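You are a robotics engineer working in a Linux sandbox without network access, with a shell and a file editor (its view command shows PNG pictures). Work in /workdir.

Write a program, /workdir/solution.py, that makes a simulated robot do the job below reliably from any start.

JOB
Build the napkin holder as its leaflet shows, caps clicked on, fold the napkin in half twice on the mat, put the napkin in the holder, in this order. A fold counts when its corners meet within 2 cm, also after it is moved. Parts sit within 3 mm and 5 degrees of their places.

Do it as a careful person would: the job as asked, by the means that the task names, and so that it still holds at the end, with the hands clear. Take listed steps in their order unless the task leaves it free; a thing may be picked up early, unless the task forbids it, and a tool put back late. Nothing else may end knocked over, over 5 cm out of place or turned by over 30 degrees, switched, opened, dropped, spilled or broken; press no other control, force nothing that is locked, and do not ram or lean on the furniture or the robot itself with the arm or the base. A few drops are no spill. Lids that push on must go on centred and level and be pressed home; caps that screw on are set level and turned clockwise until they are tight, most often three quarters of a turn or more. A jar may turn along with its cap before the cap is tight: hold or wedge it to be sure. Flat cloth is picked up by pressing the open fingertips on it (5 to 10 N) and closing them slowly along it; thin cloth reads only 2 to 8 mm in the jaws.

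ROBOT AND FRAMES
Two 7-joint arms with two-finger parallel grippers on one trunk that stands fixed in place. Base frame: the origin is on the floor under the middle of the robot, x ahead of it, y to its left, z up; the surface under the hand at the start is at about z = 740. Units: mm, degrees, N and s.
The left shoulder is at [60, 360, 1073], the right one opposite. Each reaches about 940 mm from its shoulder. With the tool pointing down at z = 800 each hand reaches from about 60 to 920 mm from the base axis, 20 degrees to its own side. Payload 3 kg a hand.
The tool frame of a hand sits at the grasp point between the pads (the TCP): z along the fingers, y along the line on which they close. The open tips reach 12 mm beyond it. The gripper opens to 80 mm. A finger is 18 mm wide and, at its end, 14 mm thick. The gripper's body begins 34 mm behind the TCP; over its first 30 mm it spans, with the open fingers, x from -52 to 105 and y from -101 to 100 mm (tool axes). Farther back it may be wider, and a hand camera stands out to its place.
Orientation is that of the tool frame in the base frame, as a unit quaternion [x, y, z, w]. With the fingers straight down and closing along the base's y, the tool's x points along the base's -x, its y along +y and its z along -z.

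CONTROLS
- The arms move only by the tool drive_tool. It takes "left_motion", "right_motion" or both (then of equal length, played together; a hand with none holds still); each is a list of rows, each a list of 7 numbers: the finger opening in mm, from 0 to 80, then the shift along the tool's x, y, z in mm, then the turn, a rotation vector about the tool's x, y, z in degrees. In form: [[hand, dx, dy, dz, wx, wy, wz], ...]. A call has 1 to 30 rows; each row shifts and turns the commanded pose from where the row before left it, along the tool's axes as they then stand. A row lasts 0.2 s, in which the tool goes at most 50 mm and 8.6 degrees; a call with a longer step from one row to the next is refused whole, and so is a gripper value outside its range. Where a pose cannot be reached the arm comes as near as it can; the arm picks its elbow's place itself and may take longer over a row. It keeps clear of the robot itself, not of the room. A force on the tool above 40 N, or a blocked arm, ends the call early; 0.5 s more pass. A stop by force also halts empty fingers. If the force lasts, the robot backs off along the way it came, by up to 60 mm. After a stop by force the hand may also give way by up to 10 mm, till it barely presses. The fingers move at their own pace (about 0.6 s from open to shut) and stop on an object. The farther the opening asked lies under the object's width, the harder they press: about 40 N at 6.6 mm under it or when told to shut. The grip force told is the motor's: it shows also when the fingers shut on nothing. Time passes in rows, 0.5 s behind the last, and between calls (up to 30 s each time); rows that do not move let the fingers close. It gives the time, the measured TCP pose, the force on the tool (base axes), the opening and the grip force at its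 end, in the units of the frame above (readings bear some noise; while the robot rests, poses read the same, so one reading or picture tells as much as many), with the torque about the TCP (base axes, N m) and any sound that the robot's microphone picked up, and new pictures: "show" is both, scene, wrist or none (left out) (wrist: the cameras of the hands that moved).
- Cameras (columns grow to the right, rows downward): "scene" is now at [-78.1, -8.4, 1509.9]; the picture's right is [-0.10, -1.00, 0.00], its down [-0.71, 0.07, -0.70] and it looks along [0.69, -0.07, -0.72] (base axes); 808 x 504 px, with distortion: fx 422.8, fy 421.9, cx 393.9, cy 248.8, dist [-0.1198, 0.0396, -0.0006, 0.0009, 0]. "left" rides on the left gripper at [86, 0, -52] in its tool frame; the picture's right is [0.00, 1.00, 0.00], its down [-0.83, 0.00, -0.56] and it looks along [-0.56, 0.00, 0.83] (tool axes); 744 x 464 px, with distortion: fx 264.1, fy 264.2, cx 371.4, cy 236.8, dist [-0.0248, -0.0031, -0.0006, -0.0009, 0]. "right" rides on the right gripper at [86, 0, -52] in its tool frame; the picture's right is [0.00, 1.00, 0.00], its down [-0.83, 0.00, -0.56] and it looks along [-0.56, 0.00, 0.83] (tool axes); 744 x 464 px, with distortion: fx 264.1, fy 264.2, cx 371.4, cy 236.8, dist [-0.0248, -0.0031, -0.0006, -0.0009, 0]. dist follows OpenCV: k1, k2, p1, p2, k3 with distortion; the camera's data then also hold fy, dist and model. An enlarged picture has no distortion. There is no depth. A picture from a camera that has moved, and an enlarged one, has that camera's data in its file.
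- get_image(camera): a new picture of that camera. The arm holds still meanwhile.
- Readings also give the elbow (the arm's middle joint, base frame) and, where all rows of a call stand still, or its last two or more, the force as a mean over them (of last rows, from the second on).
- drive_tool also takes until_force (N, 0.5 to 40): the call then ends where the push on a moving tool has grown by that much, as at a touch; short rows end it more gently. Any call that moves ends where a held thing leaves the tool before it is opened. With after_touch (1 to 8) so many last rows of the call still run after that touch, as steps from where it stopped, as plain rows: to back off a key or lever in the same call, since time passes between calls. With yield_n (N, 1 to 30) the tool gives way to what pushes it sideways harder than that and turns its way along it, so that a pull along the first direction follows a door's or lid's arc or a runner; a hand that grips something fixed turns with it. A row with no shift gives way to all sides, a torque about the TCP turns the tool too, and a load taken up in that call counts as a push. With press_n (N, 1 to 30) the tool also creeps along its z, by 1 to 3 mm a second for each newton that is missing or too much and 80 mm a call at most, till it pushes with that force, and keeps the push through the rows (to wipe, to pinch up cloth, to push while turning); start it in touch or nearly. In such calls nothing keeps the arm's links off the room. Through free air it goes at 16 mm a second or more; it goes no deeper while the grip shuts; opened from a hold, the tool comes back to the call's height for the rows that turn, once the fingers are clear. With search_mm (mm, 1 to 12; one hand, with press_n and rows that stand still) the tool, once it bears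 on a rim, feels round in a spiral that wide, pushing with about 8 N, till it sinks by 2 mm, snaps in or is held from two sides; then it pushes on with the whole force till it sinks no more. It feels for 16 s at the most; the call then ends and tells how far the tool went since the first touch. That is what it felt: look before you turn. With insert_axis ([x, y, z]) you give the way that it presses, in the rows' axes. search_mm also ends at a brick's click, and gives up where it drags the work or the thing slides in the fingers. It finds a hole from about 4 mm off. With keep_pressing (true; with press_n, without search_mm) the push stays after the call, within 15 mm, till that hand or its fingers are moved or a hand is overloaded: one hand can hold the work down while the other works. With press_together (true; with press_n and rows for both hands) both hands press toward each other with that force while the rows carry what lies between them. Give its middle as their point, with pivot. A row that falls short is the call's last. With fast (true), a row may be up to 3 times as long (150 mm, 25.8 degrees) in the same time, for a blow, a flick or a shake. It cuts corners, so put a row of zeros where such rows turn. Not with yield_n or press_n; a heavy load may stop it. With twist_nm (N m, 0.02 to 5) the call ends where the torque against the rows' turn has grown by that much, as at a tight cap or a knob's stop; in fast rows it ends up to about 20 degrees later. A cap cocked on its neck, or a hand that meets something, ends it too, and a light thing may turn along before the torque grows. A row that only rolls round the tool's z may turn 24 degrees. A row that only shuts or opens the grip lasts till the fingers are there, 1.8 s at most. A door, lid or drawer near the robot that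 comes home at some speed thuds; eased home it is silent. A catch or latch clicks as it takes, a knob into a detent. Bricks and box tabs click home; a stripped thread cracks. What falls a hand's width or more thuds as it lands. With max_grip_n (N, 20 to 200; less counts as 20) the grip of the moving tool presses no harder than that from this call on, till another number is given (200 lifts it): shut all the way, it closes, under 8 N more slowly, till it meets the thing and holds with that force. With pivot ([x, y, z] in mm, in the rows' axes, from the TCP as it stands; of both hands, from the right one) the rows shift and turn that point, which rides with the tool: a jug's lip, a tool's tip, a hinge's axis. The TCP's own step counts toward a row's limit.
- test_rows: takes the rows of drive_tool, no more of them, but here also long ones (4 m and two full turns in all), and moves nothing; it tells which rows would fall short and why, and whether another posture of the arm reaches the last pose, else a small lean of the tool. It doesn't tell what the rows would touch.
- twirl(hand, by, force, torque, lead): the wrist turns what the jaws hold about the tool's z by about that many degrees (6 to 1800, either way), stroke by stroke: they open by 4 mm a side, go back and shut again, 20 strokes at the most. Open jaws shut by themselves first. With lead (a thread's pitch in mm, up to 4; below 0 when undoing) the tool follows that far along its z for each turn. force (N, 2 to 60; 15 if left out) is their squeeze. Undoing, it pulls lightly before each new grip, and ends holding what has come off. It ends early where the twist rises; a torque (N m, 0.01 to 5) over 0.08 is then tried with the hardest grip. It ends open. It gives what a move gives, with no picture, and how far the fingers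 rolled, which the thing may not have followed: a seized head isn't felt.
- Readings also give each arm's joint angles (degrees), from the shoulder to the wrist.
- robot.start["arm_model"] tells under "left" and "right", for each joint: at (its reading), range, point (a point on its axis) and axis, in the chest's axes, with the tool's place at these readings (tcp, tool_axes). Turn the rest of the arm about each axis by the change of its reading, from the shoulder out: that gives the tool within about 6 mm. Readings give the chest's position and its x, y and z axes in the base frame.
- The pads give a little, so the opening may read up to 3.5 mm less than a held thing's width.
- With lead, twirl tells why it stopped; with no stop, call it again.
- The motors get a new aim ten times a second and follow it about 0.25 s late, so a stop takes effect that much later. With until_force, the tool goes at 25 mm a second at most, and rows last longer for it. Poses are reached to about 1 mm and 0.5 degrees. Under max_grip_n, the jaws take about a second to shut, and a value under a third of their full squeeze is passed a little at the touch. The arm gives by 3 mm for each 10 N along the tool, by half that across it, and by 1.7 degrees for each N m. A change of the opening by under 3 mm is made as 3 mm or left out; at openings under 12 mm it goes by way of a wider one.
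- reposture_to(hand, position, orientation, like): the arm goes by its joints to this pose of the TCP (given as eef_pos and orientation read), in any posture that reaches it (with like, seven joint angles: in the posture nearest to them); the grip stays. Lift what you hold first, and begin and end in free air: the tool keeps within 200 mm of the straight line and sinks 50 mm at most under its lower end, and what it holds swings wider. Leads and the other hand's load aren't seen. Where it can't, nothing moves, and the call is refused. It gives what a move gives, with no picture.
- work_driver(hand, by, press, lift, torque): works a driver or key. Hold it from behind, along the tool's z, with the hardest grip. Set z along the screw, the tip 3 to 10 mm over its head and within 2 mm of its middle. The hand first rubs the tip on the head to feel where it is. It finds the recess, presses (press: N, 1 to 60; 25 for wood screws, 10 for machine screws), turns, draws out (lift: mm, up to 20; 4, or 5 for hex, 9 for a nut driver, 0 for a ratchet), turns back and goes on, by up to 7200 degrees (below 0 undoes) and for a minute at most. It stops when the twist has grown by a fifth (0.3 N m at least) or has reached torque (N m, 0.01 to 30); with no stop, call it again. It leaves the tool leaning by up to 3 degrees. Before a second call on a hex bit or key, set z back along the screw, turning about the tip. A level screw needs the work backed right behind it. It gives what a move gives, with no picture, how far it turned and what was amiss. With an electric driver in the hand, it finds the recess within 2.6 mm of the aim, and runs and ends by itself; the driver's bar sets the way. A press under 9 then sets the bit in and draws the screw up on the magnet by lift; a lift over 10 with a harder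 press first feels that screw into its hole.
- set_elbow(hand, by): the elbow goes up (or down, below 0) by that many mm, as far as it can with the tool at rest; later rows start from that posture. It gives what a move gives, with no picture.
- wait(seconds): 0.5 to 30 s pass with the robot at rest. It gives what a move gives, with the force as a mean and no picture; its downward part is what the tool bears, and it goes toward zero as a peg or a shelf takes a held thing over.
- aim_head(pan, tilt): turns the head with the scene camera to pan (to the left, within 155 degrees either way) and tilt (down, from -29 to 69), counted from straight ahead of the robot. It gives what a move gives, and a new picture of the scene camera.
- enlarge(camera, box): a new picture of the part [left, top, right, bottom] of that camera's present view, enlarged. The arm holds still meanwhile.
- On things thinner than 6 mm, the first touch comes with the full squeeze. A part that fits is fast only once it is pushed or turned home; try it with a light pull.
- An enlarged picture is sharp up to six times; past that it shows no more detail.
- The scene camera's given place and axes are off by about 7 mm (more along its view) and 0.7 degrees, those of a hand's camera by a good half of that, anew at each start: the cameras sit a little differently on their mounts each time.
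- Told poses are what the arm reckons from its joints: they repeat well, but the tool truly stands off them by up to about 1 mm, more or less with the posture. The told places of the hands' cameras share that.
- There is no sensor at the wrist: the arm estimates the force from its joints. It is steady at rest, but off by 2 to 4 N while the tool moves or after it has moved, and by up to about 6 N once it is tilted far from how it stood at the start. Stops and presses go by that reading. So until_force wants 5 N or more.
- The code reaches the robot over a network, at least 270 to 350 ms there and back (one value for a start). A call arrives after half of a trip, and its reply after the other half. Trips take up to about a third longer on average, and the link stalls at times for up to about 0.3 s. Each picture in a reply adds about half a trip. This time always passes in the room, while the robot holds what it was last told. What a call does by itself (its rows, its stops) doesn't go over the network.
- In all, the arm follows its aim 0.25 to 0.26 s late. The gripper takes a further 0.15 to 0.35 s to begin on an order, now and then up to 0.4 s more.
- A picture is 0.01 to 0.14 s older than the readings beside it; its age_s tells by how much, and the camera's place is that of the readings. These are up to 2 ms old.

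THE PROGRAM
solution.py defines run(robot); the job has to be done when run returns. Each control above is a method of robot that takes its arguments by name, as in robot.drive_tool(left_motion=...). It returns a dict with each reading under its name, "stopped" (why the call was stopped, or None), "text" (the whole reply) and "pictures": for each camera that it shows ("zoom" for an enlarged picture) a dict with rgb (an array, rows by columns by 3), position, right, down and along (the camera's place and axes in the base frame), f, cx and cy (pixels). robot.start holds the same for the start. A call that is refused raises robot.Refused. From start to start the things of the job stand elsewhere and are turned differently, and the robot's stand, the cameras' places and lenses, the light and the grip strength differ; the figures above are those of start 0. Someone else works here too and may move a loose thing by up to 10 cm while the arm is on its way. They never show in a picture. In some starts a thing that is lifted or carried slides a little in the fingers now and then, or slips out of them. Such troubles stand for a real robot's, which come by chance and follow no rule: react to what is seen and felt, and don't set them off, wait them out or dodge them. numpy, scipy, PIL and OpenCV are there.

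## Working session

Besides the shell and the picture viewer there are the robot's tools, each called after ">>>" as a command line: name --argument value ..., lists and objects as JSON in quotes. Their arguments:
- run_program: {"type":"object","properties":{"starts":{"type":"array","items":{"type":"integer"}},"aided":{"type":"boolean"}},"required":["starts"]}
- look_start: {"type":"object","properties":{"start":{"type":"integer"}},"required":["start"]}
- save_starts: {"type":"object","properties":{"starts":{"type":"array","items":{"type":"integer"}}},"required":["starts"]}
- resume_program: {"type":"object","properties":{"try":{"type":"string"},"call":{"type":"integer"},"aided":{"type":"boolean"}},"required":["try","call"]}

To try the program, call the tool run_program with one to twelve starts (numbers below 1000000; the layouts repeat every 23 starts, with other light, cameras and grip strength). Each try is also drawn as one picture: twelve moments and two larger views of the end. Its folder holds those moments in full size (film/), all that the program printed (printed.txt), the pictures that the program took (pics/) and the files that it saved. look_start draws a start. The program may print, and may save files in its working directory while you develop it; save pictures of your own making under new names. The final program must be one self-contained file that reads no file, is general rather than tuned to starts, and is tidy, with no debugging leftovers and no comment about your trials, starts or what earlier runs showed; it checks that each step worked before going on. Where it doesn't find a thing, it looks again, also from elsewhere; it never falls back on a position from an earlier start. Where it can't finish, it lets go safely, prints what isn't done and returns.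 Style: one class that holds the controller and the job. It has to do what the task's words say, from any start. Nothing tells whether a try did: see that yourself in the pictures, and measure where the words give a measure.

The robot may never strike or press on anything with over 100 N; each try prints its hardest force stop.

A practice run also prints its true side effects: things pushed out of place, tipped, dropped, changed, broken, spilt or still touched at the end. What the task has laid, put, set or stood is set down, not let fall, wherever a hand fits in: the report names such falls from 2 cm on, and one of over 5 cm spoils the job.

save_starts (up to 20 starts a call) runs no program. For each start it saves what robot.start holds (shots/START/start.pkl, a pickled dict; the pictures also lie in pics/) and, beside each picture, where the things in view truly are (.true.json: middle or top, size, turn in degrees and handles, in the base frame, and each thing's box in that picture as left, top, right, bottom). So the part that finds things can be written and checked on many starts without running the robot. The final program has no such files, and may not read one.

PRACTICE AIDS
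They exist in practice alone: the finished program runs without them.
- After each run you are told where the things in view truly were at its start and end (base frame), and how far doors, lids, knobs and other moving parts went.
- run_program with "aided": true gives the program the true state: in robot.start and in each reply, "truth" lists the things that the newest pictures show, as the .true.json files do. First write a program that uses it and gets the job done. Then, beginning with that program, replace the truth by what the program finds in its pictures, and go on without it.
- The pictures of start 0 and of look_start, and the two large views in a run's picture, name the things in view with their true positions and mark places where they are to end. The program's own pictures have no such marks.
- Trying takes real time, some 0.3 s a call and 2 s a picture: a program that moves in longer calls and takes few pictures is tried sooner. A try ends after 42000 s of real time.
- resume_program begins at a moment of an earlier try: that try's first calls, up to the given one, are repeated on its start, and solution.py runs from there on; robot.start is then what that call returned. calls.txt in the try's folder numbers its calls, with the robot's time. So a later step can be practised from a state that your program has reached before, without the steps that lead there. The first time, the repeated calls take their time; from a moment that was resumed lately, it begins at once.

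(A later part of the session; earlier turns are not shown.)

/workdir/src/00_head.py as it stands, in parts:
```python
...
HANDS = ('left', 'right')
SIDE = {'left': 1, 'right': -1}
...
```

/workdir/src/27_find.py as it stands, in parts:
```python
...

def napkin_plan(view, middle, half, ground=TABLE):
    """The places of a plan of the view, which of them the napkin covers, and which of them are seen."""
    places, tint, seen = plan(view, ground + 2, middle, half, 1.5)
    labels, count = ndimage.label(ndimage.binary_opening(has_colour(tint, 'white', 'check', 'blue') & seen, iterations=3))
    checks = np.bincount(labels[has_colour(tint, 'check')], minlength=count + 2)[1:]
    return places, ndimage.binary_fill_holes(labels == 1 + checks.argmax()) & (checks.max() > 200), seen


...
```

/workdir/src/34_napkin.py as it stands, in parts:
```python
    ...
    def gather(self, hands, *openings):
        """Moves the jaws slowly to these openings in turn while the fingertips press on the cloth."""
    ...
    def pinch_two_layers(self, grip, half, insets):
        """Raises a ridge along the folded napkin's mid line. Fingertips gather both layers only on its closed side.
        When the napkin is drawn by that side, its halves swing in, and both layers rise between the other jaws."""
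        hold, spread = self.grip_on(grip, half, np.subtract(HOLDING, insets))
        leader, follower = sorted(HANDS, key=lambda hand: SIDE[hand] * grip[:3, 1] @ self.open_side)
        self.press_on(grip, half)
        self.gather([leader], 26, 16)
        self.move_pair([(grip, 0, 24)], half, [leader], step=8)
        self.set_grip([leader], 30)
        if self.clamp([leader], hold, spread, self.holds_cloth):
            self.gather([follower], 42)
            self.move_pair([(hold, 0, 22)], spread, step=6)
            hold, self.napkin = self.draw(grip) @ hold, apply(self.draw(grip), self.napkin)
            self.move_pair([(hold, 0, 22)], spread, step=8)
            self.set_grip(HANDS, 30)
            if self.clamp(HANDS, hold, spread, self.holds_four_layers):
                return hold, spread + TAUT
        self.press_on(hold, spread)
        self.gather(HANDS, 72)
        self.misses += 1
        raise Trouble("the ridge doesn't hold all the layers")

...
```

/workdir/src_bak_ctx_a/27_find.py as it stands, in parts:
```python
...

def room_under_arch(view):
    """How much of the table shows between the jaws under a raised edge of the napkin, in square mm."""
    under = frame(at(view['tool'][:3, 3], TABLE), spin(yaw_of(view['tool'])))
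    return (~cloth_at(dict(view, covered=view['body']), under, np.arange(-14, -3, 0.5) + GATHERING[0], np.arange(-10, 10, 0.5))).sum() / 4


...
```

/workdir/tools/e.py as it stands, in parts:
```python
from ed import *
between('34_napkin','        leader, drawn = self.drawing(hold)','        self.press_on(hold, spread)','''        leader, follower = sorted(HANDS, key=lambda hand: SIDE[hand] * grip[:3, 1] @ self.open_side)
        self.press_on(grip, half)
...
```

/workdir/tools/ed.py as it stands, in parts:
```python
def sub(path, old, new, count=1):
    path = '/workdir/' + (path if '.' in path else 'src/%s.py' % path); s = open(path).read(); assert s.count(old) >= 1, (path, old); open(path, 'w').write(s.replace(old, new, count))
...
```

```bash
cd /workdir; cat src/32_build.py; cat dev/spy.py; cat tools/ed.py; cat tools/off.py; cat tools/rd.py
```

```text
    # ------------------------------------------------------------ building the holder

    def plan_panel(self, panels, sides):
        """The hand, panel, grasp and seat that leave the most room."""
        options = []
        for panel in panels:
            obstacles = self.obstacles(but=panel, above=panel[2, 3])
            for hand, lean in itertools.product(HANDS, (0, 12, -12)):
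                grasp = tool((-19, 0, 32), 0, lean)

                def cost(pose):
                    effort = strain(hand, pose @ grasp)
                    return effort + crowding(pose @ grasp, 16, obstacles) / 10 if effort < np.inf else effort
                source = min((panel @ end for end in ENDS), key=cost)
                side, seat = min(((side, slot_frame(side) @ end) for side in sides for end in ENDS),
                                 key=lambda pair: cost(self.holder @ pair[1]))
                total = cost(source) + cost(self.holder @ seat) + abs(lean) / 2
                options.append((total, hand, source, grasp, side, seat))
        total, *best = min(options, key=lambda option: option[0])
        if total == np.inf:
            raise Trouble('no panel can be brought to its slots')
        return best

    def slot_in(self, hand, seat):
        """Rolls the panel so that one bottom edge leads, slides that edge into both slots, rights the panel and
        lowers it. The loose holder gives way to the panel and so lines up with it."""
        inward = np.sign(apply(inverse(self.holder @ seat), shoulder(hand))[1])
        edge = frame((0, inward * PANEL_THICK / 2, 0))

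        def entering(along, aside, depth, roll):
            lead = frame((along, inward * aside, POST_TOP - FLOOR - depth), turn((-inward * roll, 0, 0)))
            return seat @ lead @ inverse(edge)

        def locate_held(view, pose):
            pose, support = track(dict(view, covered=view['body']), panel_outline(whole=True), pose, (1.2, 0.8, 1, 0.4), tilt=0.4)
            if support < 0.55:
                raise Misfit('the panel has shifted in the fingers')
            return pose

        above = entering(0, 0.8, -9, 15)
        holder = self.line_up(hand, panel_box, above, locate_held)
        grasp = inverse(self.held[hand])
        self.settle(hand, holder @ above @ grasp, 0.7)
        stages = [(0, 0.8, -2, 15), (0, 0.8, 2.2, 15), (3, 0.8, 2.6, 15), (3, 0.8, 2.6, 15), (-3, 0.8, 3, 15), (-3, 0.8, 3, 15),
                  (-1.5, 3, 3.6, 15), (-1.5, 5, 4.2, 15), (-1.5, 5, 4.5, 10), (-1.5, 4.5, 7, 4), (-1.5, 4.5, 12, 0)]
        self.move({hand: [holder @ entering(*stage) @ grasp for stage in stages]}, step=1.5, tolerance=10)
        home = (holder @ seat @ grasp)[2, 3]
        self.drive({hand: [raised(self.pose(hand), home - 1.5)]}, step=4, until_force=10)
        if self.pose(hand)[2, 3] > home + 2:
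            raise Misfit("the panel doesn't go into its slots")

    def regrip_panel(self, hand, grasp):
        """Stands the held panel on the holder's floor, which levels it, and takes it anew."""
        self.held[hand] = inverse(grasp)
        panel = self.set_down(hand)
        self.loosen(hand, 14)
        self.move({hand: [panel @ grasp]}, step=3)
        view = self.look(hand)
        panel, support = track(dict(view, covered=view['body']), panel_outline(whole=True), panel, (10, 2, 0.5, 1))
        panel = levelled(panel, TABLE + FLOOR)
        if support > 0.55:
            self.move({hand: [panel @ grasp]}, step=3, tolerance=1.5)
        self.take(hand, panel, (3, 8))
        self.rise([hand], 850)

    def plan_stray(self, panel):
        """The hand, the panel's pose and the grasp with which to take a fallen panel:
        by its faces if it still stands on edge, else by its long edges near one end."""
        obstacles, options = self.obstacles(above=apply(panel, [(-PANEL_HALF, 0, 0), (PANEL_HALF, 0, 0)])[:, 2].min()), []
        grasps = [(0, 18, tool((-x, 0, 32), 0)) for x in (19, 50, -20)]
        grasps += [(5, 54, tool((x, face * 9.5, PANEL_HIGH / 2), 180, 90, -90 * face)) for x in (80, 60, 40) for face in (1, -1)]
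        for hand, end, (effort, opening, grasp) in itertools.product(HANDS, ENDS, grasps):
            pose = panel @ end @ grasp
            lean = norm(yaw_and_lean(pose)[1])
            if lean < 50:
                effort += (lean / 20) ** 2 + strain(hand, pose) + crowding(pose, opening, obstacles) / 3
                options.append((effort, hand, panel @ end, grasp, opening))
        effort, *best = min(options, key=lambda option: option[0], default=(np.inf,))
        if effort == np.inf:
            raise Trouble("the hands can't get at the fallen panel")
        return best

    def hand_over(self, giver, taker):
        """Passes a panel that one hand holds by its long edges to the other hand, which takes it by its faces."""
        given = inverse(self.held[giver])
        grasp = tool((given[0, 3] - 100, 0, 32), 0)
        stances = [frame((x, 0, 930), spin(yaw) @ turn((45 * np.sign(given[1, 3]), 0, 0))) for x in (480, 540) for yaw in range(0, 360, 20)]
        panel = min((pose for pose in stances if SIDE[giver] * (pose @ given)[1, 2] < -0.6),
                    key=lambda pose: strain(giver, pose @ given) + strain(taker, pose @ grasp))
        self.grip[taker] = 36.0
        self.travel({giver: panel @ given}, step=25)
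        self.travel({taker: panel @ grasp @ frame((0, 0, -170))})
        self.move({taker: [panel @ grasp @ frame((0, 0, -40))]}, step=20)
        self.move({taker: [panel @ grasp]}, step=8, until_force=12)
        self.take(taker, panel, (3, 8))
        self.set_grip([giver], 60)
        del self.held[giver]
        self.move({giver: [self.pose(giver) @ frame((0, 0, -170))]}, step=15)
        self.park(giver)

    def stand_up(self, panel):
        """Takes a fallen panel and stands it on the holder's floor, unless it stands already. Returns its pose."""
        ground = self.ground(panel[:3, 3])
        if panel[2, 2] > 0.996 and abs(panel[2, 3] - ground[2]) < 5:
            return levelled(panel, ground[2])
        hand, panel, grasp, opening = self.plan_stray(panel)
        flat, goal = opening > PANEL_HIGH, panel @ grasp
        self.make_room_for(hand)
        self.grip[hand] = float(opening)
        self.travel({hand: goal @ frame((0, 0, -70))})
        self.move({hand: [goal @ frame((0, 0, -20))]}, step=10, tolerance=2)
        self.drive({hand: [goal @ frame((0, 0, 3 * flat))]}, step=2, until_force=7)
        self.take(hand, panel, (35, 42) if flat else (3, 8))
        self.rise([hand], TRAVEL)
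        if flat:
            giver, hand = sorted(HANDS, key=lambda other: other != hand)
            self.hand_over(giver, hand)
        panel = self.set_down(hand)
        self.let_go(hand)
        return panel

    def fit_panel(self, colour, sides):
        def locate(view, pose):
            found, support = track(view, panel_outline(), pose, (6, 4, 0.5, 1.5))
            if support < 0.8 or panel_colour(view, found) != colour:
                self.doubts.append(pose[:3, 3])
                raise Trouble(f"the {colour} panel isn't where it was")
            return levelled(found, pose[2, 3])

        self.measure_holder('right')
        panels = self.panels_in_rack(colour, len(sides))
        stray = self.find_stray(colour) if len(panels) < len(sides) else None
        if stray is not None:
            panels = [self.stand_up(stray)]
        if not panels:
            self.doubts.clear()
            raise Trouble(f'no {colour} panel is found')
        hand, source, grasp, side, seat = self.plan_panel(panels, sides)
        self.pick(hand, source, locate, grasp, 18, (3, 8))
        for attempt in itertools.count():
            try:
                self.slot_in(hand, seat)
                break
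            except Misfit:
                if attempt == 3:
                    raise
                self.regrip_panel(hand, grasp)
        self.let_go(hand)
        self.seated.add(side)
        self.loose_panels, self.doubts = [], []

    def plan_cap(self):
        """The hand, cap, grasp, corner and seat to go on with. Caps that are hard to get at go first, and so do the
        near posts. The seat is None if the cap has to go by way of the holder's floor, for another hand or grasp."""
        styles = list(itertools.product(HANDS, (0, 12, -12, 18, -18, 24, -24), (0, 3)))

        def ways_at(place, obstacles):
            ways, obstacles = {}, obstacles[norm(obstacles - place) < 260]
            for hand, lean, higher in styles:
                grasp = tool((0, 0, 14.3 + abs(lean) / 9 + higher), 0, lean)
                poses = (frame(place, spin(yaw)) for yaw in range(-180, 180, 10))
                efforts = [(strain(hand, pose @ grasp) + abs(twist(hand, pose @ grasp) - 45) / 200, pose) for pose in poses]
                cost, pose = cheapest(efforts, lambda pose: crowding(pose @ grasp, 34, obstacles), enough=36)
                if pose is not None:
                    ways[hand, lean, higher] = (cost + abs(lean) / 8 + higher / 2, pose, grasp)
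            return ways

        picks = [ways_at(cap[:3, 3], self.obstacles(but=cap, above=cap[2, 3])) for cap in self.loose_caps]
        options = []
        for corner in set(range(4)) - self.capped:
            post = (self.holder @ cap_frame(corner))[:3, 3]
            for placing, (effort, seat, _) in ways_at(post, self.obstacles(above=TABLE + PEG_TOP)).items():
                for ways in filter(None, picks):
                    hardness = min(20, *(way[0] for way in ways.values()))
                    options += [(cost + effort + 80 * (taking != placing) + 0.03 * post[0] - 1.5 * hardness,
                                 taking[0], source, grasp, corner, inverse(self.holder) @ seat if taking == placing else None)
                                for taking, (cost, source, grasp) in ways.items()]
        if not options:
            raise Trouble('no cap can be brought to a post')
        return min(options, key=lambda option: option[0])[1:]

    def locate_cap(self, view, pose):
        """The cap's pose in a close view, which also tells whether it has fallen over."""
        middle = apply(pose, (0, 0, CAP_HIGH / 2))
        caps = self.caps_in(view, middle[:2], 30, fallen=True)
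        if not caps:
            self.doubts.append(middle)
            raise Trouble("the cap isn't where it was")
        cap = min(caps, key=lambda cap: norm(cap[:3, 3] - pose[:3, 3]))
        if cap[:3, 2] @ pose[:3, 2] < 0.9:
            self.fallen_cap = cap if cap[2, 2] < 0.5 else None
            raise Trouble("the cap isn't turned as it seemed to be")
        return cap if cap[2, 2] < 0.5 else frame(cap[:3, 3], pose[:3, :3])

    def stand_cap_up(self):
        """Takes the fallen cap with the fingers leaning toward its open end, leans them the other way and sets it down
        in front of the holder, where it tips onto its rim. They can lean farther where that lifts the camera."""
        cap, self.fallen_cap = self.fallen_cap, None
        lying, options = cap @ inverse(ON_ITS_SIDE), []
        self.loose_caps = [other for other in self.loose_caps if norm(other[:2, 3] - lying[:2, 3]) > 15]
        obstacles = self.obstacles(above=lying[2, 3])
        for hand, (yaw, most, back) in itertools.product(HANDS, ((0, 44, 28), (180, 28, 44))):
            for lean in range(most, -30, -8):
                pose = lying @ tool((-4.5, 0, CAP_RADIUS), yaw, lean, 180) @ frame((0, 0, -3.5 - abs(lean) / 8))
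                options.append((strain(hand, pose) + crowding(pose, 34, obstacles) + ((90 - lean - back) / 12) ** 2, hand, pose, yaw, back))
        cost, hand, pose, yaw, back = min(options, key=lambda option: option[0])
        if cost == np.inf:
            raise Trouble("the hands can't get at the fallen cap")
        self.pick(hand, cap, self.locate_cap, inverse(cap) @ pose, 34, (17, 24))
        place, obstacles = vec(max(self.holder[0, 3] - 215, TABLE_FRONT + 45), self.holder[1, 3], TABLE + 18), self.obstacles()
        goal = min((tool(place, yaw + toward, back, toward) for toward in range(0, 360, 20)),
                   key=lambda pose: strain(hand, pose) + crowding(pose, 36, obstacles))
        self.travel({hand: shifted(goal, (0, 0, 25))})
        self.drive({hand: [shifted(goal, (0, 0, -6))]}, step=3, until_force=8)
        self.let_go(hand)

    def fit_cap(self):
        if self.fallen_cap is not None:
            return self.stand_cap_up()
        self.measure_holder('right')
        self.see_caps()
        if not self.loose_caps:
            self.doubts.clear()
        hand, source, grasp, corner, seat = self.plan_cap()
        self.pick(hand, source, self.locate_cap, grasp, 34, (17, 24))
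        self.held[hand][1, 3] = 0
        if seat is None:
            return self.free_hands()
        snaps = self.snaps
        self.set_on_peg(hand, seat)
        self.let_go(hand)
        self.capped.add(corner)
        if self.snaps > snaps:
            self.clicked.add(corner)

    def set_on_peg(self, hand, seat):
        """Lowers the held cap over the peg with a light push. If it bears on the peg's top, it feels round in a spiral."""
        def locate_held(view, pose):
            found, _ = track(dict(view, covered=view['body']), cap_outline, pose, (12, 0.8, 0.5, 0))
            seen, expected = (project(view, apply(cap, (0, 0, CAP_HIGH / 2))) for cap in (found, pose))
            if norm(seen - expected) > 8:
                raise Misfit('the cap has shifted in the fingers')
            return pose

        above, grasp = seat @ frame((0, 0, 13)), inverse(self.held[hand])
        for _ in range(3):
            holder = self.line_up(hand, cap_box, above, locate_held)
            self.settle(hand, holder @ above @ grasp, 0.7)
            home = (holder @ seat @ grasp)[2, 3]
            for radius in (2.5, 4.5, None):
                self.drive({hand: [raised(self.pose(hand), home - 1.5)]}, step=1.5, until_force=7)
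                touch = self.pose(hand)
                if touch[2, 3] < home + 3.5:
                    return
                if radius:
                    turns = np.arange(0, radius, 0.09)
                    self.drive({hand: [shifted(touch, heading(400 * t) * t - (0, 0, 1.8)) for t in turns]}, step=5)
            self.rise([hand], 850)
        raise Misfit("the cap doesn't go over its peg")

    def click_on(self):
        """Presses on the top of a cap that sits on its peg, with the shut fingertips, till it clicks."""
        corner, snaps = min(self.capped - self.clicked), self.snaps
        hand = min(HANDS, key=lambda hand: norm((self.holder @ cap_frame(corner))[:3, 3] - shoulder(hand)) + 60 * SIDE[hand])
        self.make_room_for(hand)
        self.grip[hand] = 0.0
        for force in (27, 35, 37):
            top = apply(self.holder @ cap_frame(corner), (0, 0, CAP_HIGH))
            obstacles = self.obstacles(above=top[2])
            poses = (leaning(hand, top, yaw) @ frame((0, 0, -12)) for yaw in range(-180, 180, 30))
            touching = min(poses, key=lambda pose: norm(yaw_and_lean(pose)[1]) + strain(hand, pose) + crowding(pose, 0, obstacles))
            self.travel({hand: shifted(touching, (0, 0, 30))})
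            view = self.look(hand)
            if self.track_holder(view) is None or norm(apply(self.holder @ cap_frame(corner), (0, 0, CAP_HIGH)) - top) > 5:
                self.measure_holder(hand)
                continue
            cap, support = track(view, cap_outline, self.holder @ cap_frame(corner), (2.5, 2.5, 2, 0))
            if support + stands_out_white(view, cap) < 1.1:
                self.capped.remove(corner)
                raise Trouble("the cap isn't on its peg")
            touching = shifted(touching, apply(self.holder @ cap_frame(corner), (0, 0, CAP_HIGH)) - top)
            push = unit(touching[:3, 2] + (0, 0, -1))
            self.move({hand: [shifted(touching, (0, 0, 8))]}, step=8, tolerance=1.5)
            self.drive({hand: [touching, shifted(touching, push * (0.5 * force + 1))]}, step=1.2, until_force=force)
            self.rise([hand], 850)
            if self.snaps > snaps:
                return self.clicked.add(corner)
        raise Trouble("the cap doesn't click on")

    def build(self):
        for colour, sides in (('blue', {1, 3}), ('white', {0, 2})):
            self.persist(lambda: self.fit_panel(colour, sides - self.seated), lambda: sides <= self.seated, 12)
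        self.persist(lambda: self.click_on() if self.capped - self.clicked else self.fit_cap(), lambda: len(self.clicked) == 4, 24)


# ---- development spy
import sys as _sys, pickle as _pickle, traceback as _tb, time as _time
np.set_printoptions(precision=2, suppress=True, linewidth=220)
_LOG = []; _JOB = []; _TXT = open('spy.txt', 'w')
def note(*a): print('#%d' % len(_LOG), *a, file=_TXT, flush=True)
class Spy:
    def __init__(s, r): s._r = r; s.start = r.start; s.Refused = r.Refused; s.truth = r.start.get('truth')
    def __getattr__(s, name):
        def f(**k):
            r = getattr(s._r, name)(**k)
            st = [fr.name for fr in _tb.extract_stack()[:-1] if fr.name not in ('call', '<genexpr>', '<lambda>', 'run', '<module>', 'persist')]
            d = {a: b for a, b in r.items() if a != 'pictures'}
            d['cams'] = {c: {a: b for a, b in p.items() if a != 'rgb'} for c, p in (r.get('pictures') or {}).items()}
            d['state'] = _pickle.dumps({a: b for a, b in vars(_JOB[0]).items() if a not in ('robot', 'reading', 'dev') and not callable(b)})
            _LOG.append((name, k, d, st[-4:]))
            if r.get('truth'): s.truth = r['truth']
            hs = [h for h in HANDS if h + '_motion' in k or k.get('camera') == h]
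            o = ' '.join('%s=%s' % (a, b) for a, b in k.items() if 'motion' not in a and a != 'insert_axis')
            note('>'.join([x for x in st if x not in ('drive', 'move', 'look', 'hold_still')][-2:]), o, *['%s %s w%.1f F%s' % (h[0], r[h + '_eef_pos'], r[h + '_width'], np.round(r[h + '_contact_force']).astype(int).tolist()) for h in hs if h + '_eef_pos' in r], *(['STOP', r['stopped']] if r.get('stopped') else []), *(['HEARD', r['heard']] if r.get('heard') else []))
            return r
        return f
_track = track
def track(view, outline, pose, spans, tilt=0.0):
    P, sup = _track(view, outline, pose, spans, tilt)
    caller = _sys._getframe(1).f_code.co_name
    if caller not in ('caps_in', 'see_panels'):
        e = inverse(pose) @ P; note('   track', caller, 'sup %.2f' % sup, 'step', np.r_[e[:3, 3], rotvec_of(e[:3, :3])])
    return P, sup
_Trouble_init = Trouble.__init__
def _ti(self, *a): Exception.__init__(self, *a); note('   TROUBLE', *a)
Trouble.__init__ = _ti
def run(robot):
    job = NapkinJob(Spy(robot)); _pickle.dump({a: b for a, b in robot.start.items() if a != 'pictures'}, open('start.pkl', 'wb'))
    _JOB.append(job)
    try:
        (main if 'main' in globals() else NapkinJob.run)(job)
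    except Exception:
        print(_tb.format_exc()[-900:])
    _pickle.dump(_LOG, open('log.pkl', 'wb'))
    print('calls', len(_LOG), 'time %.0f' % job.reading['time'])
def restore(job, run, call):
    L = _pickle.load(open('/workdir/runs/%s/log.pkl' % run, 'rb')); vars(job).update(_pickle.loads(L[call - 1][2]['state']))
def things(job, name): return [t for t in job.robot.truth if t['name'] == name and 'centre' in t]
def my_start():
    import os, re
    try: return int(re.search(r'start(\d+)', os.getcwd()).group(1))
    except Exception: return -1
def sub(path, old, new, count=1):
    path = '/workdir/' + (path if '.' in path else 'src/%s.py' % path); s = open(path).read(); assert s.count(old) >= 1, (path, old); open(path, 'w').write(s.replace(old, new, count))
def between(path, a, b, new):
    path = '/workdir/' + (path if '.' in path else 'src/%s.py' % path); s = open(path).read(); i = s.index(a); j = s.index(b, i) if b else len(s); open(path, 'w').write(s[:i] + new + s[j:])
from rd import *
import sys,itertools
g=source()
for d in sorted(glob.glob('/workdir/runs/%s_*'%sys.argv[1])):
    L=pickle.load(open(d+'/log.pkl','rb')); out=[]; laid=False; mat=None; Fm=(0,0)
    for n,(name,k,r,st) in enumerate(L):
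        S=pickle.loads(r['state'])
        if name=='drive_tool' and st[-1]=='clamp': out.append('/'.join('%.1f'%r[h+'_width'] for h in ('left','right') if h+'_motion' in k))
        if 'lay_cloth' in st and 'set_grip' in st: laid=True
        if 'drag' in st and 'hold_still' in st: out.append('drag')
        if laid and name=='get_image' and truth(r,'napkin'):
            laid=False; t=truth(r,'napkin')[0]; Z=np.array(t['own_corners'],float); D=sorted(np.linalg.norm(a-b) for a,b in itertools.combinations(Z,2))
            if 'stow' in st: out.append('[STOW e%d t%d c%d]'%(D[-1],t['top_z']-748,np.abs(g['apply'](g['inverse'](S['holder']),Z)[:,:2]).max()))
            else: out.append('[F%d@%d e%d t%d m%d]'%(S['folds'],n,D[1] if S['folds']==1 else D[-1],t['top_z']-740,np.abs(g['apply'](g['inverse'](S['mat']),S['napkin'])[:,:2]).max()-205))
    print(d.split('start')[-1],' '.join(out))
from replay import *
def readings(L):
    R=[];cur={}
    for l in L: cur=dict(cur,**l[2]); R.append(cur)
    return R
def job_at(d,n,g=None):
    """A job with the state and readings after call n."""
    g=g or source(); L=load_log(d); job=g['NapkinJob'](Fake(d,0)); vars(job).update(pickle.loads(L[n-1][2]['state']))
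    for k in range(n): job.reading.update(L[k][2])
    return job,g,L
```

```bash
cd /workdir/tools; python - <<'E'
from ed import *
sub('34_napkin', "            self.gather([follower], 42)\n", "")
sub('34_napkin', "leader, follower = sorted(HANDS, key=lambda hand: SIDE[hand] * grip[:3, 1] @ self.open_side)", "leader = min(HANDS, key=lambda hand: SIDE[hand] * grip[:3, 1] @ self.open_side)")
E
cd ..; for d in runs/244_*; do echo $(basename $d) $(cat $d/summary.txt); done; cat tools/t28.py; cat tools/zm.py
```

```text
244_start460 V8,34 f8 @94[154,-152,-153,148] (4.1/3.5) e17[2,-15,-5,-3]t16 (4.6/2.6) e5[2,-2,0,-1]t13
244_start461 V14,28 f7 @99[161,-158,-157,156] !ridge doesn't ho#109 @149[158,-157,-160,156] !ridge doesn't ho#159 @188[159,-150,-154,152] (3.4/3.9) e21[0,-17,1,-1]t22 !jaws don't hold #225 !jaws don't hold #245 !ep failed again #246
244_start462 V0,32 f7 @81[157,-154,-154,151] (5.2/4.1) e9[2,-7,-1,-2]t16 (5.2/4.1) e5[2,-3,-1,0]t13
244_start465 V14,28 f19 @83[167,-158,-166,157] !ridge doesn't ho#93 @121[157,-152,-163,146] !ridge doesn't ho#131 @171[157,-164,-170,147] !ridge doesn't ho#181 @222[165,-157,-166,156] !ridge doesn't ho#232 !ep failed again #234
244_start466 V0,32 f7 @92[156,-157,-157,150] (4.8/3.6) e10[3,-8,1,0]t15 (4.5/3.8) e5[2,-2,0,-1]t13
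244_start471 V8,28 f7 @94[157,-153,-152,153] (4.2/4.2) e10[4,-6,0,1]t17 (4.5/4.2) e4[3,-1,1,0]t14
244_start472 V8,34 f7 @94[157,-152,-151,152] (4.0/3.8) e9[4,-5,0,1]t16 (4.2/3.8) e5[3,-2,0,0]t14
244_start474 V0,32 f7 @98[158,-154,-152,153] (4.0/4.0) e8[3,-6,2,0]t16 (4.4/3.2) e5[5,0,2,3]t13
244_start475 V8,28 f8 @102[159,-154,-153,152] (4.3/4.0) e7[2,-5,-1,0]t15 (4.7/3.7) e7[4,-3,0,1]t14
244_start477 V14,28 f6 @96[154,-151,-148,151] (4.1/2.2) e14[3,-12,-4,-3]t18 (4.1/2.4) e5[3,-2,0,0]t14
244_start479 V8,28 f8 @94[156,-154,-155,150] (3.5/3.5) e18[0,-17,-3,-4]t18 (3.8/3.8) e7[3,-4,0,-2]t13
244_start480 V8,34 f8 @100[155,-154,-153,150] (4.4/3.8) e18[1,-17,-3,-4]t16 (4.4/4.0) e10[3,-7,2,0]t15
from rd import *
import sys
for a in sys.argv[1:]:
    run,s,n0,n1=a.split(','); L=pickle.load(open('/workdir/runs/%s_start%s/log.pkl'%(run,s),'rb')); print(s)
    for n in range(int(n0)-1,min(int(n1),len(L))):
        name,k,r,st=L[n]
        if name!='drive_tool' or not truth(r,'napkin'): continue
        l,rr=np.array(r['left_eef_pos']),np.array(r['right_eef_pos']); y=l-rr; y[2]=0; D=np.linalg.norm(y); y/=D; x=np.cross(y,[0,0,1])
        t=truth(r,'napkin')[0]; Z=np.array(t['own_corners'],float)
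        print(n+1,[q for q in st if q not in('drive','move','move_pair','hold_still')][-1][:8],'z%.0f/%.0f D%.0f w%.1f/%.1f t%d'%(l[2]-740,rr[2]-740,D,r['left_width'],r['right_width'],t['top_z']-740),' '.join('%d,%d,%d'%((p-l)@x,(p-l)@y,p[2]-740) for p in Z),(r['stopped'] or '')[:60])
from rd import *
import sys
ims=[];labs=[];w=int(sys.argv[3])
for s in sys.argv[1].split(','):
    for k,f in enumerate(sorted(glob.glob(rundir(s)+'/pics/*zoom*.png'))[:int(sys.argv[4]) if len(sys.argv)>4 else 99]):
        i=np.array(Image.open(f).convert('RGB')); ims.append(cv2.resize(i,(w,w*i.shape[0]//i.shape[1]),interpolation=cv2.INTER_AREA)); labs.append('%s.%d'%(s,k))
sheet(ims,'/workdir/v/a.png',int(sys.argv[2]),1.0,labs)
```

View /workdir/v/a.png

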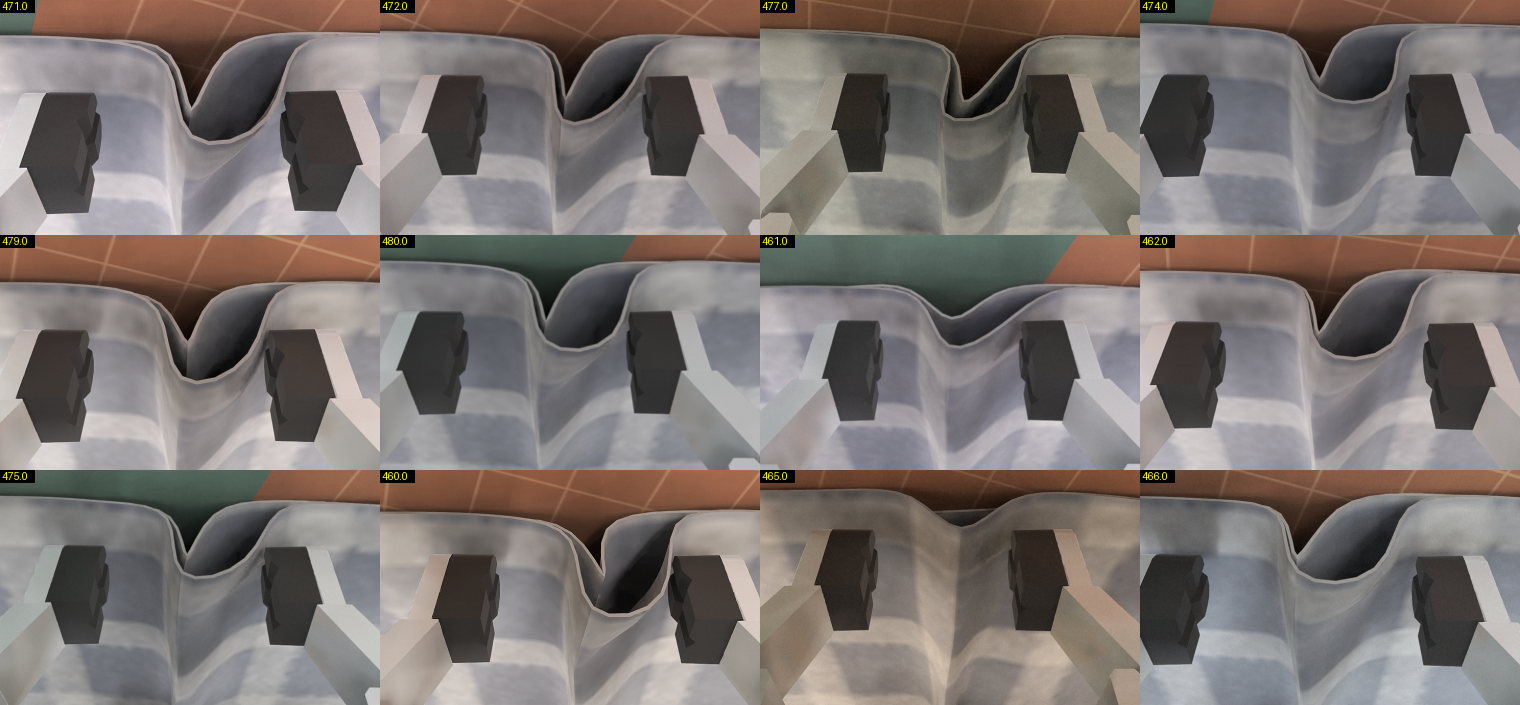

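```bash
cd /workdir; grep -n "room_under_arch" -r src_bak_ctx_a src; python - <<'E'
import re
s=open('/workdir/src_bak_ctx_a/27_find.py').read()
i=s.find('def room_under_arch'); print(s[i:i+1500])
s=open('/workdir/src/27_find.py').read()
i=s.find('def napkin_plan'); j=s.rfind('\ndef ',0,i-5); print(s[j:])
E
cat src/20_cam.py; cat tools/replay.py
```

```text
src_bak_ctx_a/34_napkin.py:223:            if hand == self.open_side_first(grip)[0] and room_under_arch(self.look(hand)) < 8:
src_bak_ctx_a/27_find.py:110:def room_under_arch(view):
def room_under_arch(view):
    """How much of the table shows between the jaws under a raised edge of the napkin, in square mm."""
    under = frame(at(view['tool'][:3, 3], TABLE), spin(yaw_of(view['tool'])))
    return (~cloth_at(dict(view, covered=view['body']), under, np.arange(-14, -3, 0.5) + GATHERING[0], np.arange(-10, 10, 0.5))).sum() / 4


def grain_runs_along_x(view, holder):
    cells = np.arange(-80.0, 81, 2)
    floor = apply(holder, np.stack(np.broadcast_arrays(cells[:, None], cells[None], FLOOR), -1))
    shade = cv2.GaussianBlur(sample(view['tint'], project(view, floor))[..., 2], (0, 0), 1.5)
    return np.abs(np.diff(shade.mean(0))).mean() > np.abs(np.diff(shade.mean(1))).mean()


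def find_panels(view, colour, middle, half):
    """Rough poses of the panels of one colour that stand in the rack: long, thin, bright strips."""
    step = 1.5
    places, tint, seen = plan(view, TABLE + RACK_FLOOR + PANEL_HIGH, middle, half, step)
    light = np.exp(tint[..., 2] - np.median(tint[..., 2][seen])) if seen.any() else seen * 0.0
    image = np.float32(np.where(has_colour(tint, colour), light, 0.4 * np.minimum(light, 1.2)) * seen)
    size = max(image.shape)
    best, best_yaw = np.zeros(image.shape, np.float32), np.zeros(image.shape)
    for yaw in np.arange(-90, 90, 1.5):
        to_turned = cv2.getRotationMatrix2D((image.shape[1] / 2, image.shape[0] / 2), -yaw, 1)
        to_turned[:, 2] += (size - vec(*image.shape[::-1])) / 2
        turned = cv2.blur(cv2.warpAffine(

def find_mat(view):
    """The mat, which the napkin may cover in part, or None."""
    places, tint, seen = plan(view, TABLE, (700, 200), (380, 560), 4)
    mat, table = has_colour(tint, 'mat') & seen, has_colour(tint, 'table') & seen
    return find_square(places, mat * 2.0 - table, table * 0.5 - mat, 2 * MAT_HALF, range(-6, 7, 2), 0.4)


def napkin_plan(view, middle, half, ground=TABLE):
    """The places of a plan of the view, which of them the napkin covers, and which of them are seen."""
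    places, tint, seen = plan(view, ground + 2, middle, half, 1.5)
    labels, count = ndimage.label(ndimage.binary_opening(has_colour(tint, 'white', 'check', 'blue') & seen, iterations=3))
    checks = np.bincount(labels[has_colour(tint, 'check')], minlength=count + 2)[1:]
    return places, ndimage.binary_fill_holes(labels == 1 + checks.argmax()) & (checks.max() > 200), seen


def sides_of(corners):
    return zip(corners, np.roll(corners, -1, 0))


def has_sides(corners, short, long):
    lengths = sorted(norm(b - a) for a, b in sides_of(corners))
    return np.abs(vec(*lengths) - (short, short, long, long)).max() < 20


def find_napkin(view, middle, half):
    """The four corners of the napkin's outline, counterclockwise, and the share of its rim that lies on
    straight sides between them. None if the view doesn't show all four sides."""
    places, cloth, seen = napkin_plan(view, middle, half)
    rim = places[cloth & ~ndimage.binary_erosion(cloth) & ndimage.binary_erosion(seen, iterations=6)]
    if len(rim) < 100:
        return None
    corners = np.c_[cv2.boxPoints(cv2.minAreaRect(np.float32(rim[:, :2]))), np.full(4, TABLE)]
    for tolerance in (25, 12, 6, 4):
        lines, straight = [], np.zeros(len(rim), bool)
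        for a, b in sides_of(corners):
            along, aside, _ = apply(inverse(frame(a, spin(bearing(b - a)))), rim).T
            straight |= np.abs(aside) < tolerance
            near = rim[(np.abs(aside) < tolerance) & (along > tolerance) & (along < norm(b - a) - tolerance)]
            if len(near) < 15:
                return None
            dx, dy, x, y = cv2.fitLine(np.float32(near[:, :2]), cv2.DIST_L1, 0, 0.01, 0.01).ravel()
            lines.append(np.cross((x, y, 1), (dx, dy, 0)))
        meetings = np.cross(np.roll(lines, 1, 0), lines)
        corners[:, :2] = meetings[:, :2] / meetings[:, 2:]
    return corners, straight.mean()


def napkin_lies_at(view, corners):
    """Whether each side of the napkin that lies near a hand's camera is where these corners put it."""
    places, cloth, seen = napkin_plan(view, corners.mean(0)[:2], 260)
    depths = np.array([(places - a) @ heading(bearing(b - a) + 90) for a, b in sides_of(corners)])
    depth = depths.min(0)
    local = apply(inverse(frame(at(view['tool'][:3, 3], TABLE), spin(yaw_of(view['tool'])))), places)
    band = seen & (np.abs(depth) > 7) & (np.abs(depth) < 19) & (norm(local) < 200) & (local[..., 0] > -90)
    sides = [band & (depths.argmin(0) == side) for side in range(4)]
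    return all(np.mean(cloth[side] == (depth[side] > 0)) > 0.72 for side in sides if side.sum() > 500)


def cloth_at(view, place, xs, ys):
    """Whether the napkin shows at each point of a grid in a frame on the table. Where the view is covered,
    it is taken to lie on the frame's negative x side."""
    pixels = project(view, apply(place, np.stack(np.broadcast_arrays(xs[:, None], ys[None], 1.5), -1)))
    return np.where(sample(view['covered'], pixels) > 0.5, xs[:, None] < 0, has_colour(sample(view['tint'], pixels), 'white', 'check', 'blue'))


def edge_offset(view, place, reach):
    """How far along a frame's x axis the napkin's edge lies, if it is within this reach. Else None."""
    xs = np.arange(reach, -reach, -0.5)
    cloth = cloth_at(view, place, xs, np.arange(-10, 11, 2))
    agreement = np.cumsum(1 - 2 * cloth, axis=0) + cloth.sum(0)
    clear = (agreement.max(0) > 0.85 * len(xs)) & cloth[-4] & ~cloth[4]
    return np.median(xs[agreement.argmax(0)][clear]) - 0.25 if clear.mean() > 0.5 else None


def grain_runs_along_x(view, holder):
    cells = np.arange(-80.0, 81, 2)
    floor = apply(holder, np.stack(np.broadcast_arrays(cells[:, None], cells[None], FLOOR), -1))
    shade = cv2.GaussianBlur(sample(view['tint'], project(view, floor))[..., 2], (0, 0), 1.5)
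    return np.abs(np.diff(shade.mean(0))).mean() > np.abs(np.diff(shade.mean(1))).mean()


def find_panels(view, colour, middle, half):
    """Rough poses of the panels of one colour that stand in the rack: long, thin, bright strips."""
    step = 1.5
    places, tint, seen = plan(view, TABLE + RACK_FLOOR + PANEL_HIGH, middle, half, step)
    light = np.exp(tint[..., 2] - np.median(tint[..., 2][seen])) if seen.any() else seen * 0.0
    image = np.float32(np.where(has_colour(tint, colour), light, 0.4 * np.minimum(light, 1.2)) * seen)
    size = max(image.shape)
    best, best_yaw = np.zeros(image.shape, np.float32), np.zeros(image.shape)
    for yaw in np.arange(-90, 90, 1.5):
        to_turned = cv2.getRotationMatrix2D((image.shape[1] / 2, image.shape[0] / 2), -yaw, 1)
        to_turned[:, 2] += (size - vec(*image.shape[::-1])) / 2
        turned = cv2.blur(cv2.warpAffine(image, to_turned, (size, size)), (3, 1))
        ridge = np.clip(turned - np.maximum(np.roll(turned, 5, 1), np.roll(turned, -5, 1)), -0.2, 0.5)
        quarter = cv2.blur(ridge, (1, 33))
        score = cv2.blur(ridge, (1, 137)) / 2 + np.min([np.roll(quarter, k, 0) for k in (-50, -17, 17, 50)], 0) / 2
        score = cv2.warpAffine(score, to_turned, image.shape[::-1], flags=cv2.INTER_LINEAR | cv2.WARP_INVERSE_MAP)
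        best_yaw[score > best] = yaw
        best = np.maximum(best, score)
    found = []
    for index in peaks(best, 0.16, 4):
        pose = frame(at(places[index], TABLE + RACK_FLOOR), spin(best_yaw[index]))
        if all(np.any(np.abs(apply(inverse(other), pose[:3, 3])[:2]) > (150, 22)) for other in found):
            found.append(pose)
    return found


def coloured_volumes(views, colour, middle):
    """The clouds of places that show this colour from every side that they are seen from, largest first."""
    grid = at(middle, TABLE) + np.stack(np.mgrid[-260:260:4, -260:260:4, -40:110:4], -1)
    votes = np.zeros(grid.shape[:3])
    for view in views:
        pixels = project(view, grid.reshape(len(grid), -1, 3))
        coloured = ndimage.binary_closing(has_colour(view['tint'], colour), iterations=5)
        seen = inside(view, pixels) & (sample(view['covered'], pixels) < 0.5)
        votes += (seen * np.where(sample(np.float32(coloured), pixels) > 0.3, 1, -9)).reshape(votes.shape)
    labels, _ = ndimage.label(votes > 1)
    sizes = np.bincount(labels.ravel())[1:]
    return [grid[labels == k + 1] for k in np.argsort(-sizes)[:6] if sizes[k] > 200]


def find_fallen_panel(views, colour, middle):
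    """The pose of a panel however it lies, from views of it from several sides, or None."""
    outline, best = panel_outline(whole=True), (0.6, None)
    for cloud in coloured_volumes(views, colour, middle):
        along = np.linalg.eigh(np.cov(cloud.T))[1][:, -1]
        ends = np.percentile((cloud - cloud.mean(0)) @ along, (1, 99))
        if not 130 < ends[1] - ends[0] < 280:
            continue
        axes = spin(bearing(along)) @ turn((0, -np.degrees(np.arcsin(along[2])), 0))
        for roll, shift in itertools.product(range(-90, 90, 22), {ends[0] + 100, ends[1] - 100}):
            guess = frame(cloud.mean(0) + shift * along, axes @ turn((roll, 0, 0)))

            def place(view, step):
                return inverse(view['camera']) @ nudged(guess, step) @ frame((0, 0, -PANEL_HIGH / 2))
            step = np.zeros(6)
            for _ in range(2):
                step, support = fit([(view, outline, place) for view in views], step, step, (10, 10, 10, 10, 3, 3))
            best = max(best, (support, nudged(guess, step)), key=lambda pair: pair[0])
    if best[1] is None:
        return None
    flat = abs(best[1][2, 1]) > 0.7
    upside_down = scarf_is_low(views, best[1]) if flat and colour == 'blue' else best[1][2, 2] < 0
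    return best[1] @ frame((0, 0, 0), turn((180 * upside_down, 0, 0))) @ frame((0, 0, -PANEL_HIGH / 2))


def scarf_is_low(views, middle):
    """Whether the penguin's red scarf shows below the middle of the lettered panel that lies at this pose."""
    face = np.sign(middle[2, 1]) * PANEL_THICK / 2
    patch = apply(middle, [[(x, face, z) for x in range(-7, 8)] for z in (-8, -7, -6, -5, 5, 6, 7, 8)])
    redness = sum(sample(view['tint'], project(view, patch)) @ (1, -1, 0) for view in views)
    return redness[:4].sum() > redness[4:].sum()


def find_caps(view, middle, half):
    """Rough places of round white things of a cap's size on the table."""
    step = 1.5
    places, tint, seen = plan(view, TABLE + CAP_HIGH / 2, middle, half, step)
    white = has_colour(tint, 'white', 'check') & seen
    cells = np.arange(-16, 17) * step
    radius = np.hypot(cells[:, None], cells[None])
    core, ring = np.float32(radius < 9), np.float32((radius > 16) & (radius < 22))
    score = smooth(white, core / core.sum()) - smooth(white | ~seen, ring / ring.sum())
    score = cv2.GaussianBlur(score, (0, 0), 1.5)
    return [places[index] for index in peaks(score, 0.4, 18 / step)]


def find_leaflet(view, beyond):
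    """The foot of what stands behind the work, as a frame with x pointing away from the robot, or None."""
    step = 2
    places, tint, seen = plan(view, TABLE, (beyond[0] + 170, beyond[1]), (170, 200), step)
    standing = ndimage.minimum_filter1d(~has_colour(tint, 'table', 'mat') & seen, 25, axis=0, origin=-12)
    first = standing.argmax(0)
    columns = np.flatnonzero(standing.any(0) & has_colour(tint[first - 4, np.arange(len(first))], 'table') & (first > 4))
    feet = places[first[columns], columns]
    if len(feet) < 30:
        return None
    feet = feet[np.abs(feet[:, 0] - np.median(feet[:, 0])) < 6]
    if len(feet) < 20:
        return None
    slope = np.clip(np.polyfit(feet[:, 1], feet[:, 0], 1)[0], -0.05, 0.05)
    return frame(feet.mean(0), spin(-np.degrees(slope)))


def panel_colour(view, pose):
    """Whether the top of the panel at this pose is blue or white; None if neither."""
    strip = apply(pose, [[(x, 0, PANEL_HIGH) for x in np.linspace(-95, 95, 40)]])
    pixels = project(view, strip)
    seen = inside(view, pixels, 2) & (sample(view['covered'], pixels) < 0.5)
    tint = sample(view['tint'], pixels)[seen]
    return next((name for name in ('blue', 'white') if len(tint) > 8 and has_colour(tint, name).mean() > 0.6), None)


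def stands_out_white(view, pose):
    """How much whiter it is within a cap's outline than just around it."""
    rim = project(view, apply(pose, cap_outline(apply(inverse(pose), view['camera'][:3, 3]))[0]))
    rings = rim.mean(0) + (rim - rim.mean(0)) * vec(0.3, 0.7, 1.3, 1.5)[:, None, None]
    white = has_colour(sample(view['tint'], rings), 'white', 'check')
    return white[:2].mean() - white[2:].mean() if inside(view, rim).all() else 0.0



# ---------------------------------------------------------------- pictures

def camera_pose(picture):
    axes = np.c_[picture['right'], picture['down'], picture['along']]
    return frame(picture['position'], Rotation.from_matrix(axes).as_matrix())


def project(view, points, camera=None):
    """Pixels of base-frame points; points outside the lens's field get pixels far off."""
    local = apply(inverse(view['camera'] if camera is None else camera), points)
    depth = np.maximum(local[..., 2], 1e-3)
    x, y = local[..., 0] / depth, local[..., 1] / depth
    r2 = np.minimum(x * x + y * y, 4.0)
    k1, k2, p1, p2, k3 = view.get('dist', np.zeros(5))
    radial = 1 + r2 * (k1 + r2 * (k2 + r2 * k3))
    u = x * radial + 2 * p1 * x * y + p2 * (r2 + 2 * x * x)
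    v = y * radial + 2 * p2 * x * y + p1 * (r2 + 2 * y * y)
    pixels = np.stack([view['f'] * u + view['cx'], view.get('fy', view['f']) * v + view['cy']], -1) - 0.5
    return np.where(r2[..., None] < 4.0, pixels, -1e4)


def inside(view, pixels, margin=0):
    height, width = view['rgb'].shape[:2]
    return ((pixels >= margin) & (pixels <= vec(width - 1, height - 1) - margin)).all(-1)


def sample(image, pixels):
    """Bilinear samples of an image at a two-dimensional array of pixels."""
    return cv2.remap(image, pixels.astype(np.float32), None, cv2.INTER_LINEAR, borderMode=cv2.BORDER_REPLICATE)


def tints(rgb):
    """Per pixel: log R/B, log G*G/(R*B) and the log of the brightness."""
    red, green, blue = cv2.split(np.log(cv2.GaussianBlur(rgb.astype(np.float32), (0, 0), 0.7) + 4))
    return cv2.merge([red - blue, 2 * green - red - blue, (red + green + blue) / 3])


def colour_cast(tint, cast):
    """Improves a guess of the camera's colour cast by the table's colour, if enough of it shows."""
    colours = tint[::4, ::4, :2].reshape(-1, 2) - COLOURS['table']
    for radius in (0.25, 0.12, 0.08):
        table = norm((colours - cast) * (1, 1.6)) < radius
        if table.mean() < 0.08:
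            break
        cast = np.median(colours[table], axis=0)
    return cast


def has_colour(tint, *names):
    """Where the nearest of the known colours is one of these."""
    distances = np.stack([norm(tint[..., :2] - np.float32(c)) for c in COLOURS.values()], -1)
    return np.isin(distances.argmin(-1), [list(COLOURS).index(name) for name in names])


def plan(view, z, middle, half, step):
    """The view as seen from straight above, for things at height z:
    the places of its cells, their tints, and which of them the camera sees."""
    xs, ys = (np.arange(m - h, m + h, step) for m, h in zip(middle, np.broadcast_to(half, 2)))
    places = np.stack(np.broadcast_arrays(xs[:, None], ys[None], z), -1)
    pixels = project(view, places)
    seen = inside(view, pixels, 2) & (sample(view['covered'], pixels) < 0.5)
    return places, sample(view['tint'], pixels), seen


def masked(view, boxes):
    """The view without the part of the picture that these boxes fill."""
    mask = view['covered'].copy()
    grid = np.array(list(itertools.product(np.linspace(-1, 1, 9), repeat=3)))
    for middle, half in boxes:
        pixels = project(view, apply(middle, grid * half))
        pixels = pixels[pixels[:, 0] > -1e4]
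        if len(pixels):
            cv2.fillConvexPoly(mask, cv2.convexHull(pixels.astype(np.int32)), 1)
    return dict(view, covered=mask)


def peaks(score, least, apart):
    """Indices of the local maxima above a threshold, best first."""
    found = np.argwhere((score == ndimage.maximum_filter(score, 5)) & (score > least))
    kept = []
    for index in sorted(map(tuple, found), key=lambda i: -score[i]):
        if all(norm(np.subtract(index, other)) > apart for other in kept):
            kept.append(index)
    return kept


def distinct(poses, apart):
    """The poses without those that lie close to an earlier one."""
    return [pose for k, pose in enumerate(poses) if all(norm(pose[:2, 3] - other[:2, 3]) > apart for other in poses[:k])]
"""Replays a logged run through the present src; stops at call `upto`. Use: job, g = replay(dir, upto)"""
import sys, glob, pickle, os, numpy as np, cv2
sys.path.insert(0,'/workdir/tools')
from data import sheet
from PIL import Image
def rundir(s):
    s=str(s); return s if '/' in s else sorted(glob.glob(f'/workdir/runs/*_start{s}'))[-1]
def load_log(d):
    d=rundir(d); L=pickle.load(open(d+'/log.pkl','rb'))
    files=[f for f in sorted(glob.glob(d+'/pics/*.png'), key=lambda f:(int(os.path.basename(f).split('_')[0]),f)) if not os.path.basename(f).startswith('000')]
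    i=max(0,len(files)-sum(len(l[2]['cams']) for l in L))
    for name,k,r,st in L:
        for c in sorted(r['cams']):
            r['cams'][c]['file']=files[i] if i<len(files) else None; i+=1
    return L
class Done(BaseException): pass
class Fake:
    class Refused(Exception): pass
    def __init__(s,d,upto):
        s.L=load_log(d); s.i=0; s.upto=upto or len(s.L); s.start=pickle.load(open(rundir(d)+'/start.pkl','rb'))
    def __getattr__(s,name):
        def f(**k):
            if s.i>=s.upto: s.next=(name,k); raise Done()
            n,kk,r,st=s.L[s.i]
            if n!=name: print('diverged at',s.i+1,n,name); raise Done()
            s.i+=1; r=dict(r); r['pictures']={c:dict(p,rgb=np.array(Image.open(p['file']).convert('RGB'))) for c,p in r['cams'].items()}
            return r
        return f
def source():
    g={}; exec(compile(''.join(open(f).read() for f in sorted(glob.glob('/workdir/src/*.py'))),'src','exec'),g); return g
def replay(d,upto=None,g=None):
    g=g or source(); job=g['NapkinJob'](Fake(d,upto)); look=job.look; job.seen=[]
    def keep(c): v=look(c); job.seen=job.seen[-3:]+[v]; return v
    job.look=keep
    try: job.run()
    except Done: pass
    return job,g
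def pic(d,n,L=None):
    L=L or load_log(d)
    while not L[n-1][2]['cams']: n-=1
    return np.array(Image.open(list(L[n-1][2]['cams'].values())[0]['file']).convert('RGB'))
def truth(r,name): return [t for t in r.get('truth') or [] if t['name']==name and 'centre' in t]
def show(d,ns,cols=2,scale=1.0,crop=None):
    L=load_log(d); ims=[pic(d,n,L) for n in ns]
    if crop: ims=[i[crop[1]:crop[3],crop[0]:crop[2]] for i in ims]
    sheet(ims,'/workdir/v/a.png',cols,scale,list(ns))
def view_at(job,g,L,n):
    """The view of logged call n, with the job's present calibration."""
    class R:
        def get_image(s,camera): return {'pictures':{camera:dict(L[n-1][2]['cams'][camera],rgb=pic(None,n,L))}}
    for k in range(n): job.reading.update(L[k][2])
    keep=job.robot; job.robot=R(); v=g['NapkinJob'].look(job,L[n-1][1]['camera']); job.robot=keep; return v
def draw(g,v,outline,pose,scale=2,img=None,col=(255,0,0)):
    if img is None:
        img=v['rgb'].copy(); img[v['covered']>0.5]=img[v['covered']>0.5]*0.7+np.array([0,0,70]); img=cv2.resize(img,None,fx=scale,fy=scale,interpolation=cv2.INTER_CUBIC)
    pts,pix,_,_,_=g['edge_profiles'](v,outline,g['inverse'](v['camera'])@pose,2)
    for u in pix: cv2.circle(img,tuple(np.round(((u+0.5)*scale-0.5)*16).astype(int)),14,col,-1,cv2.LINE_AA,4)
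    return img
np.set_printoptions(precision=2,suppress=True,linewidth=220)
```

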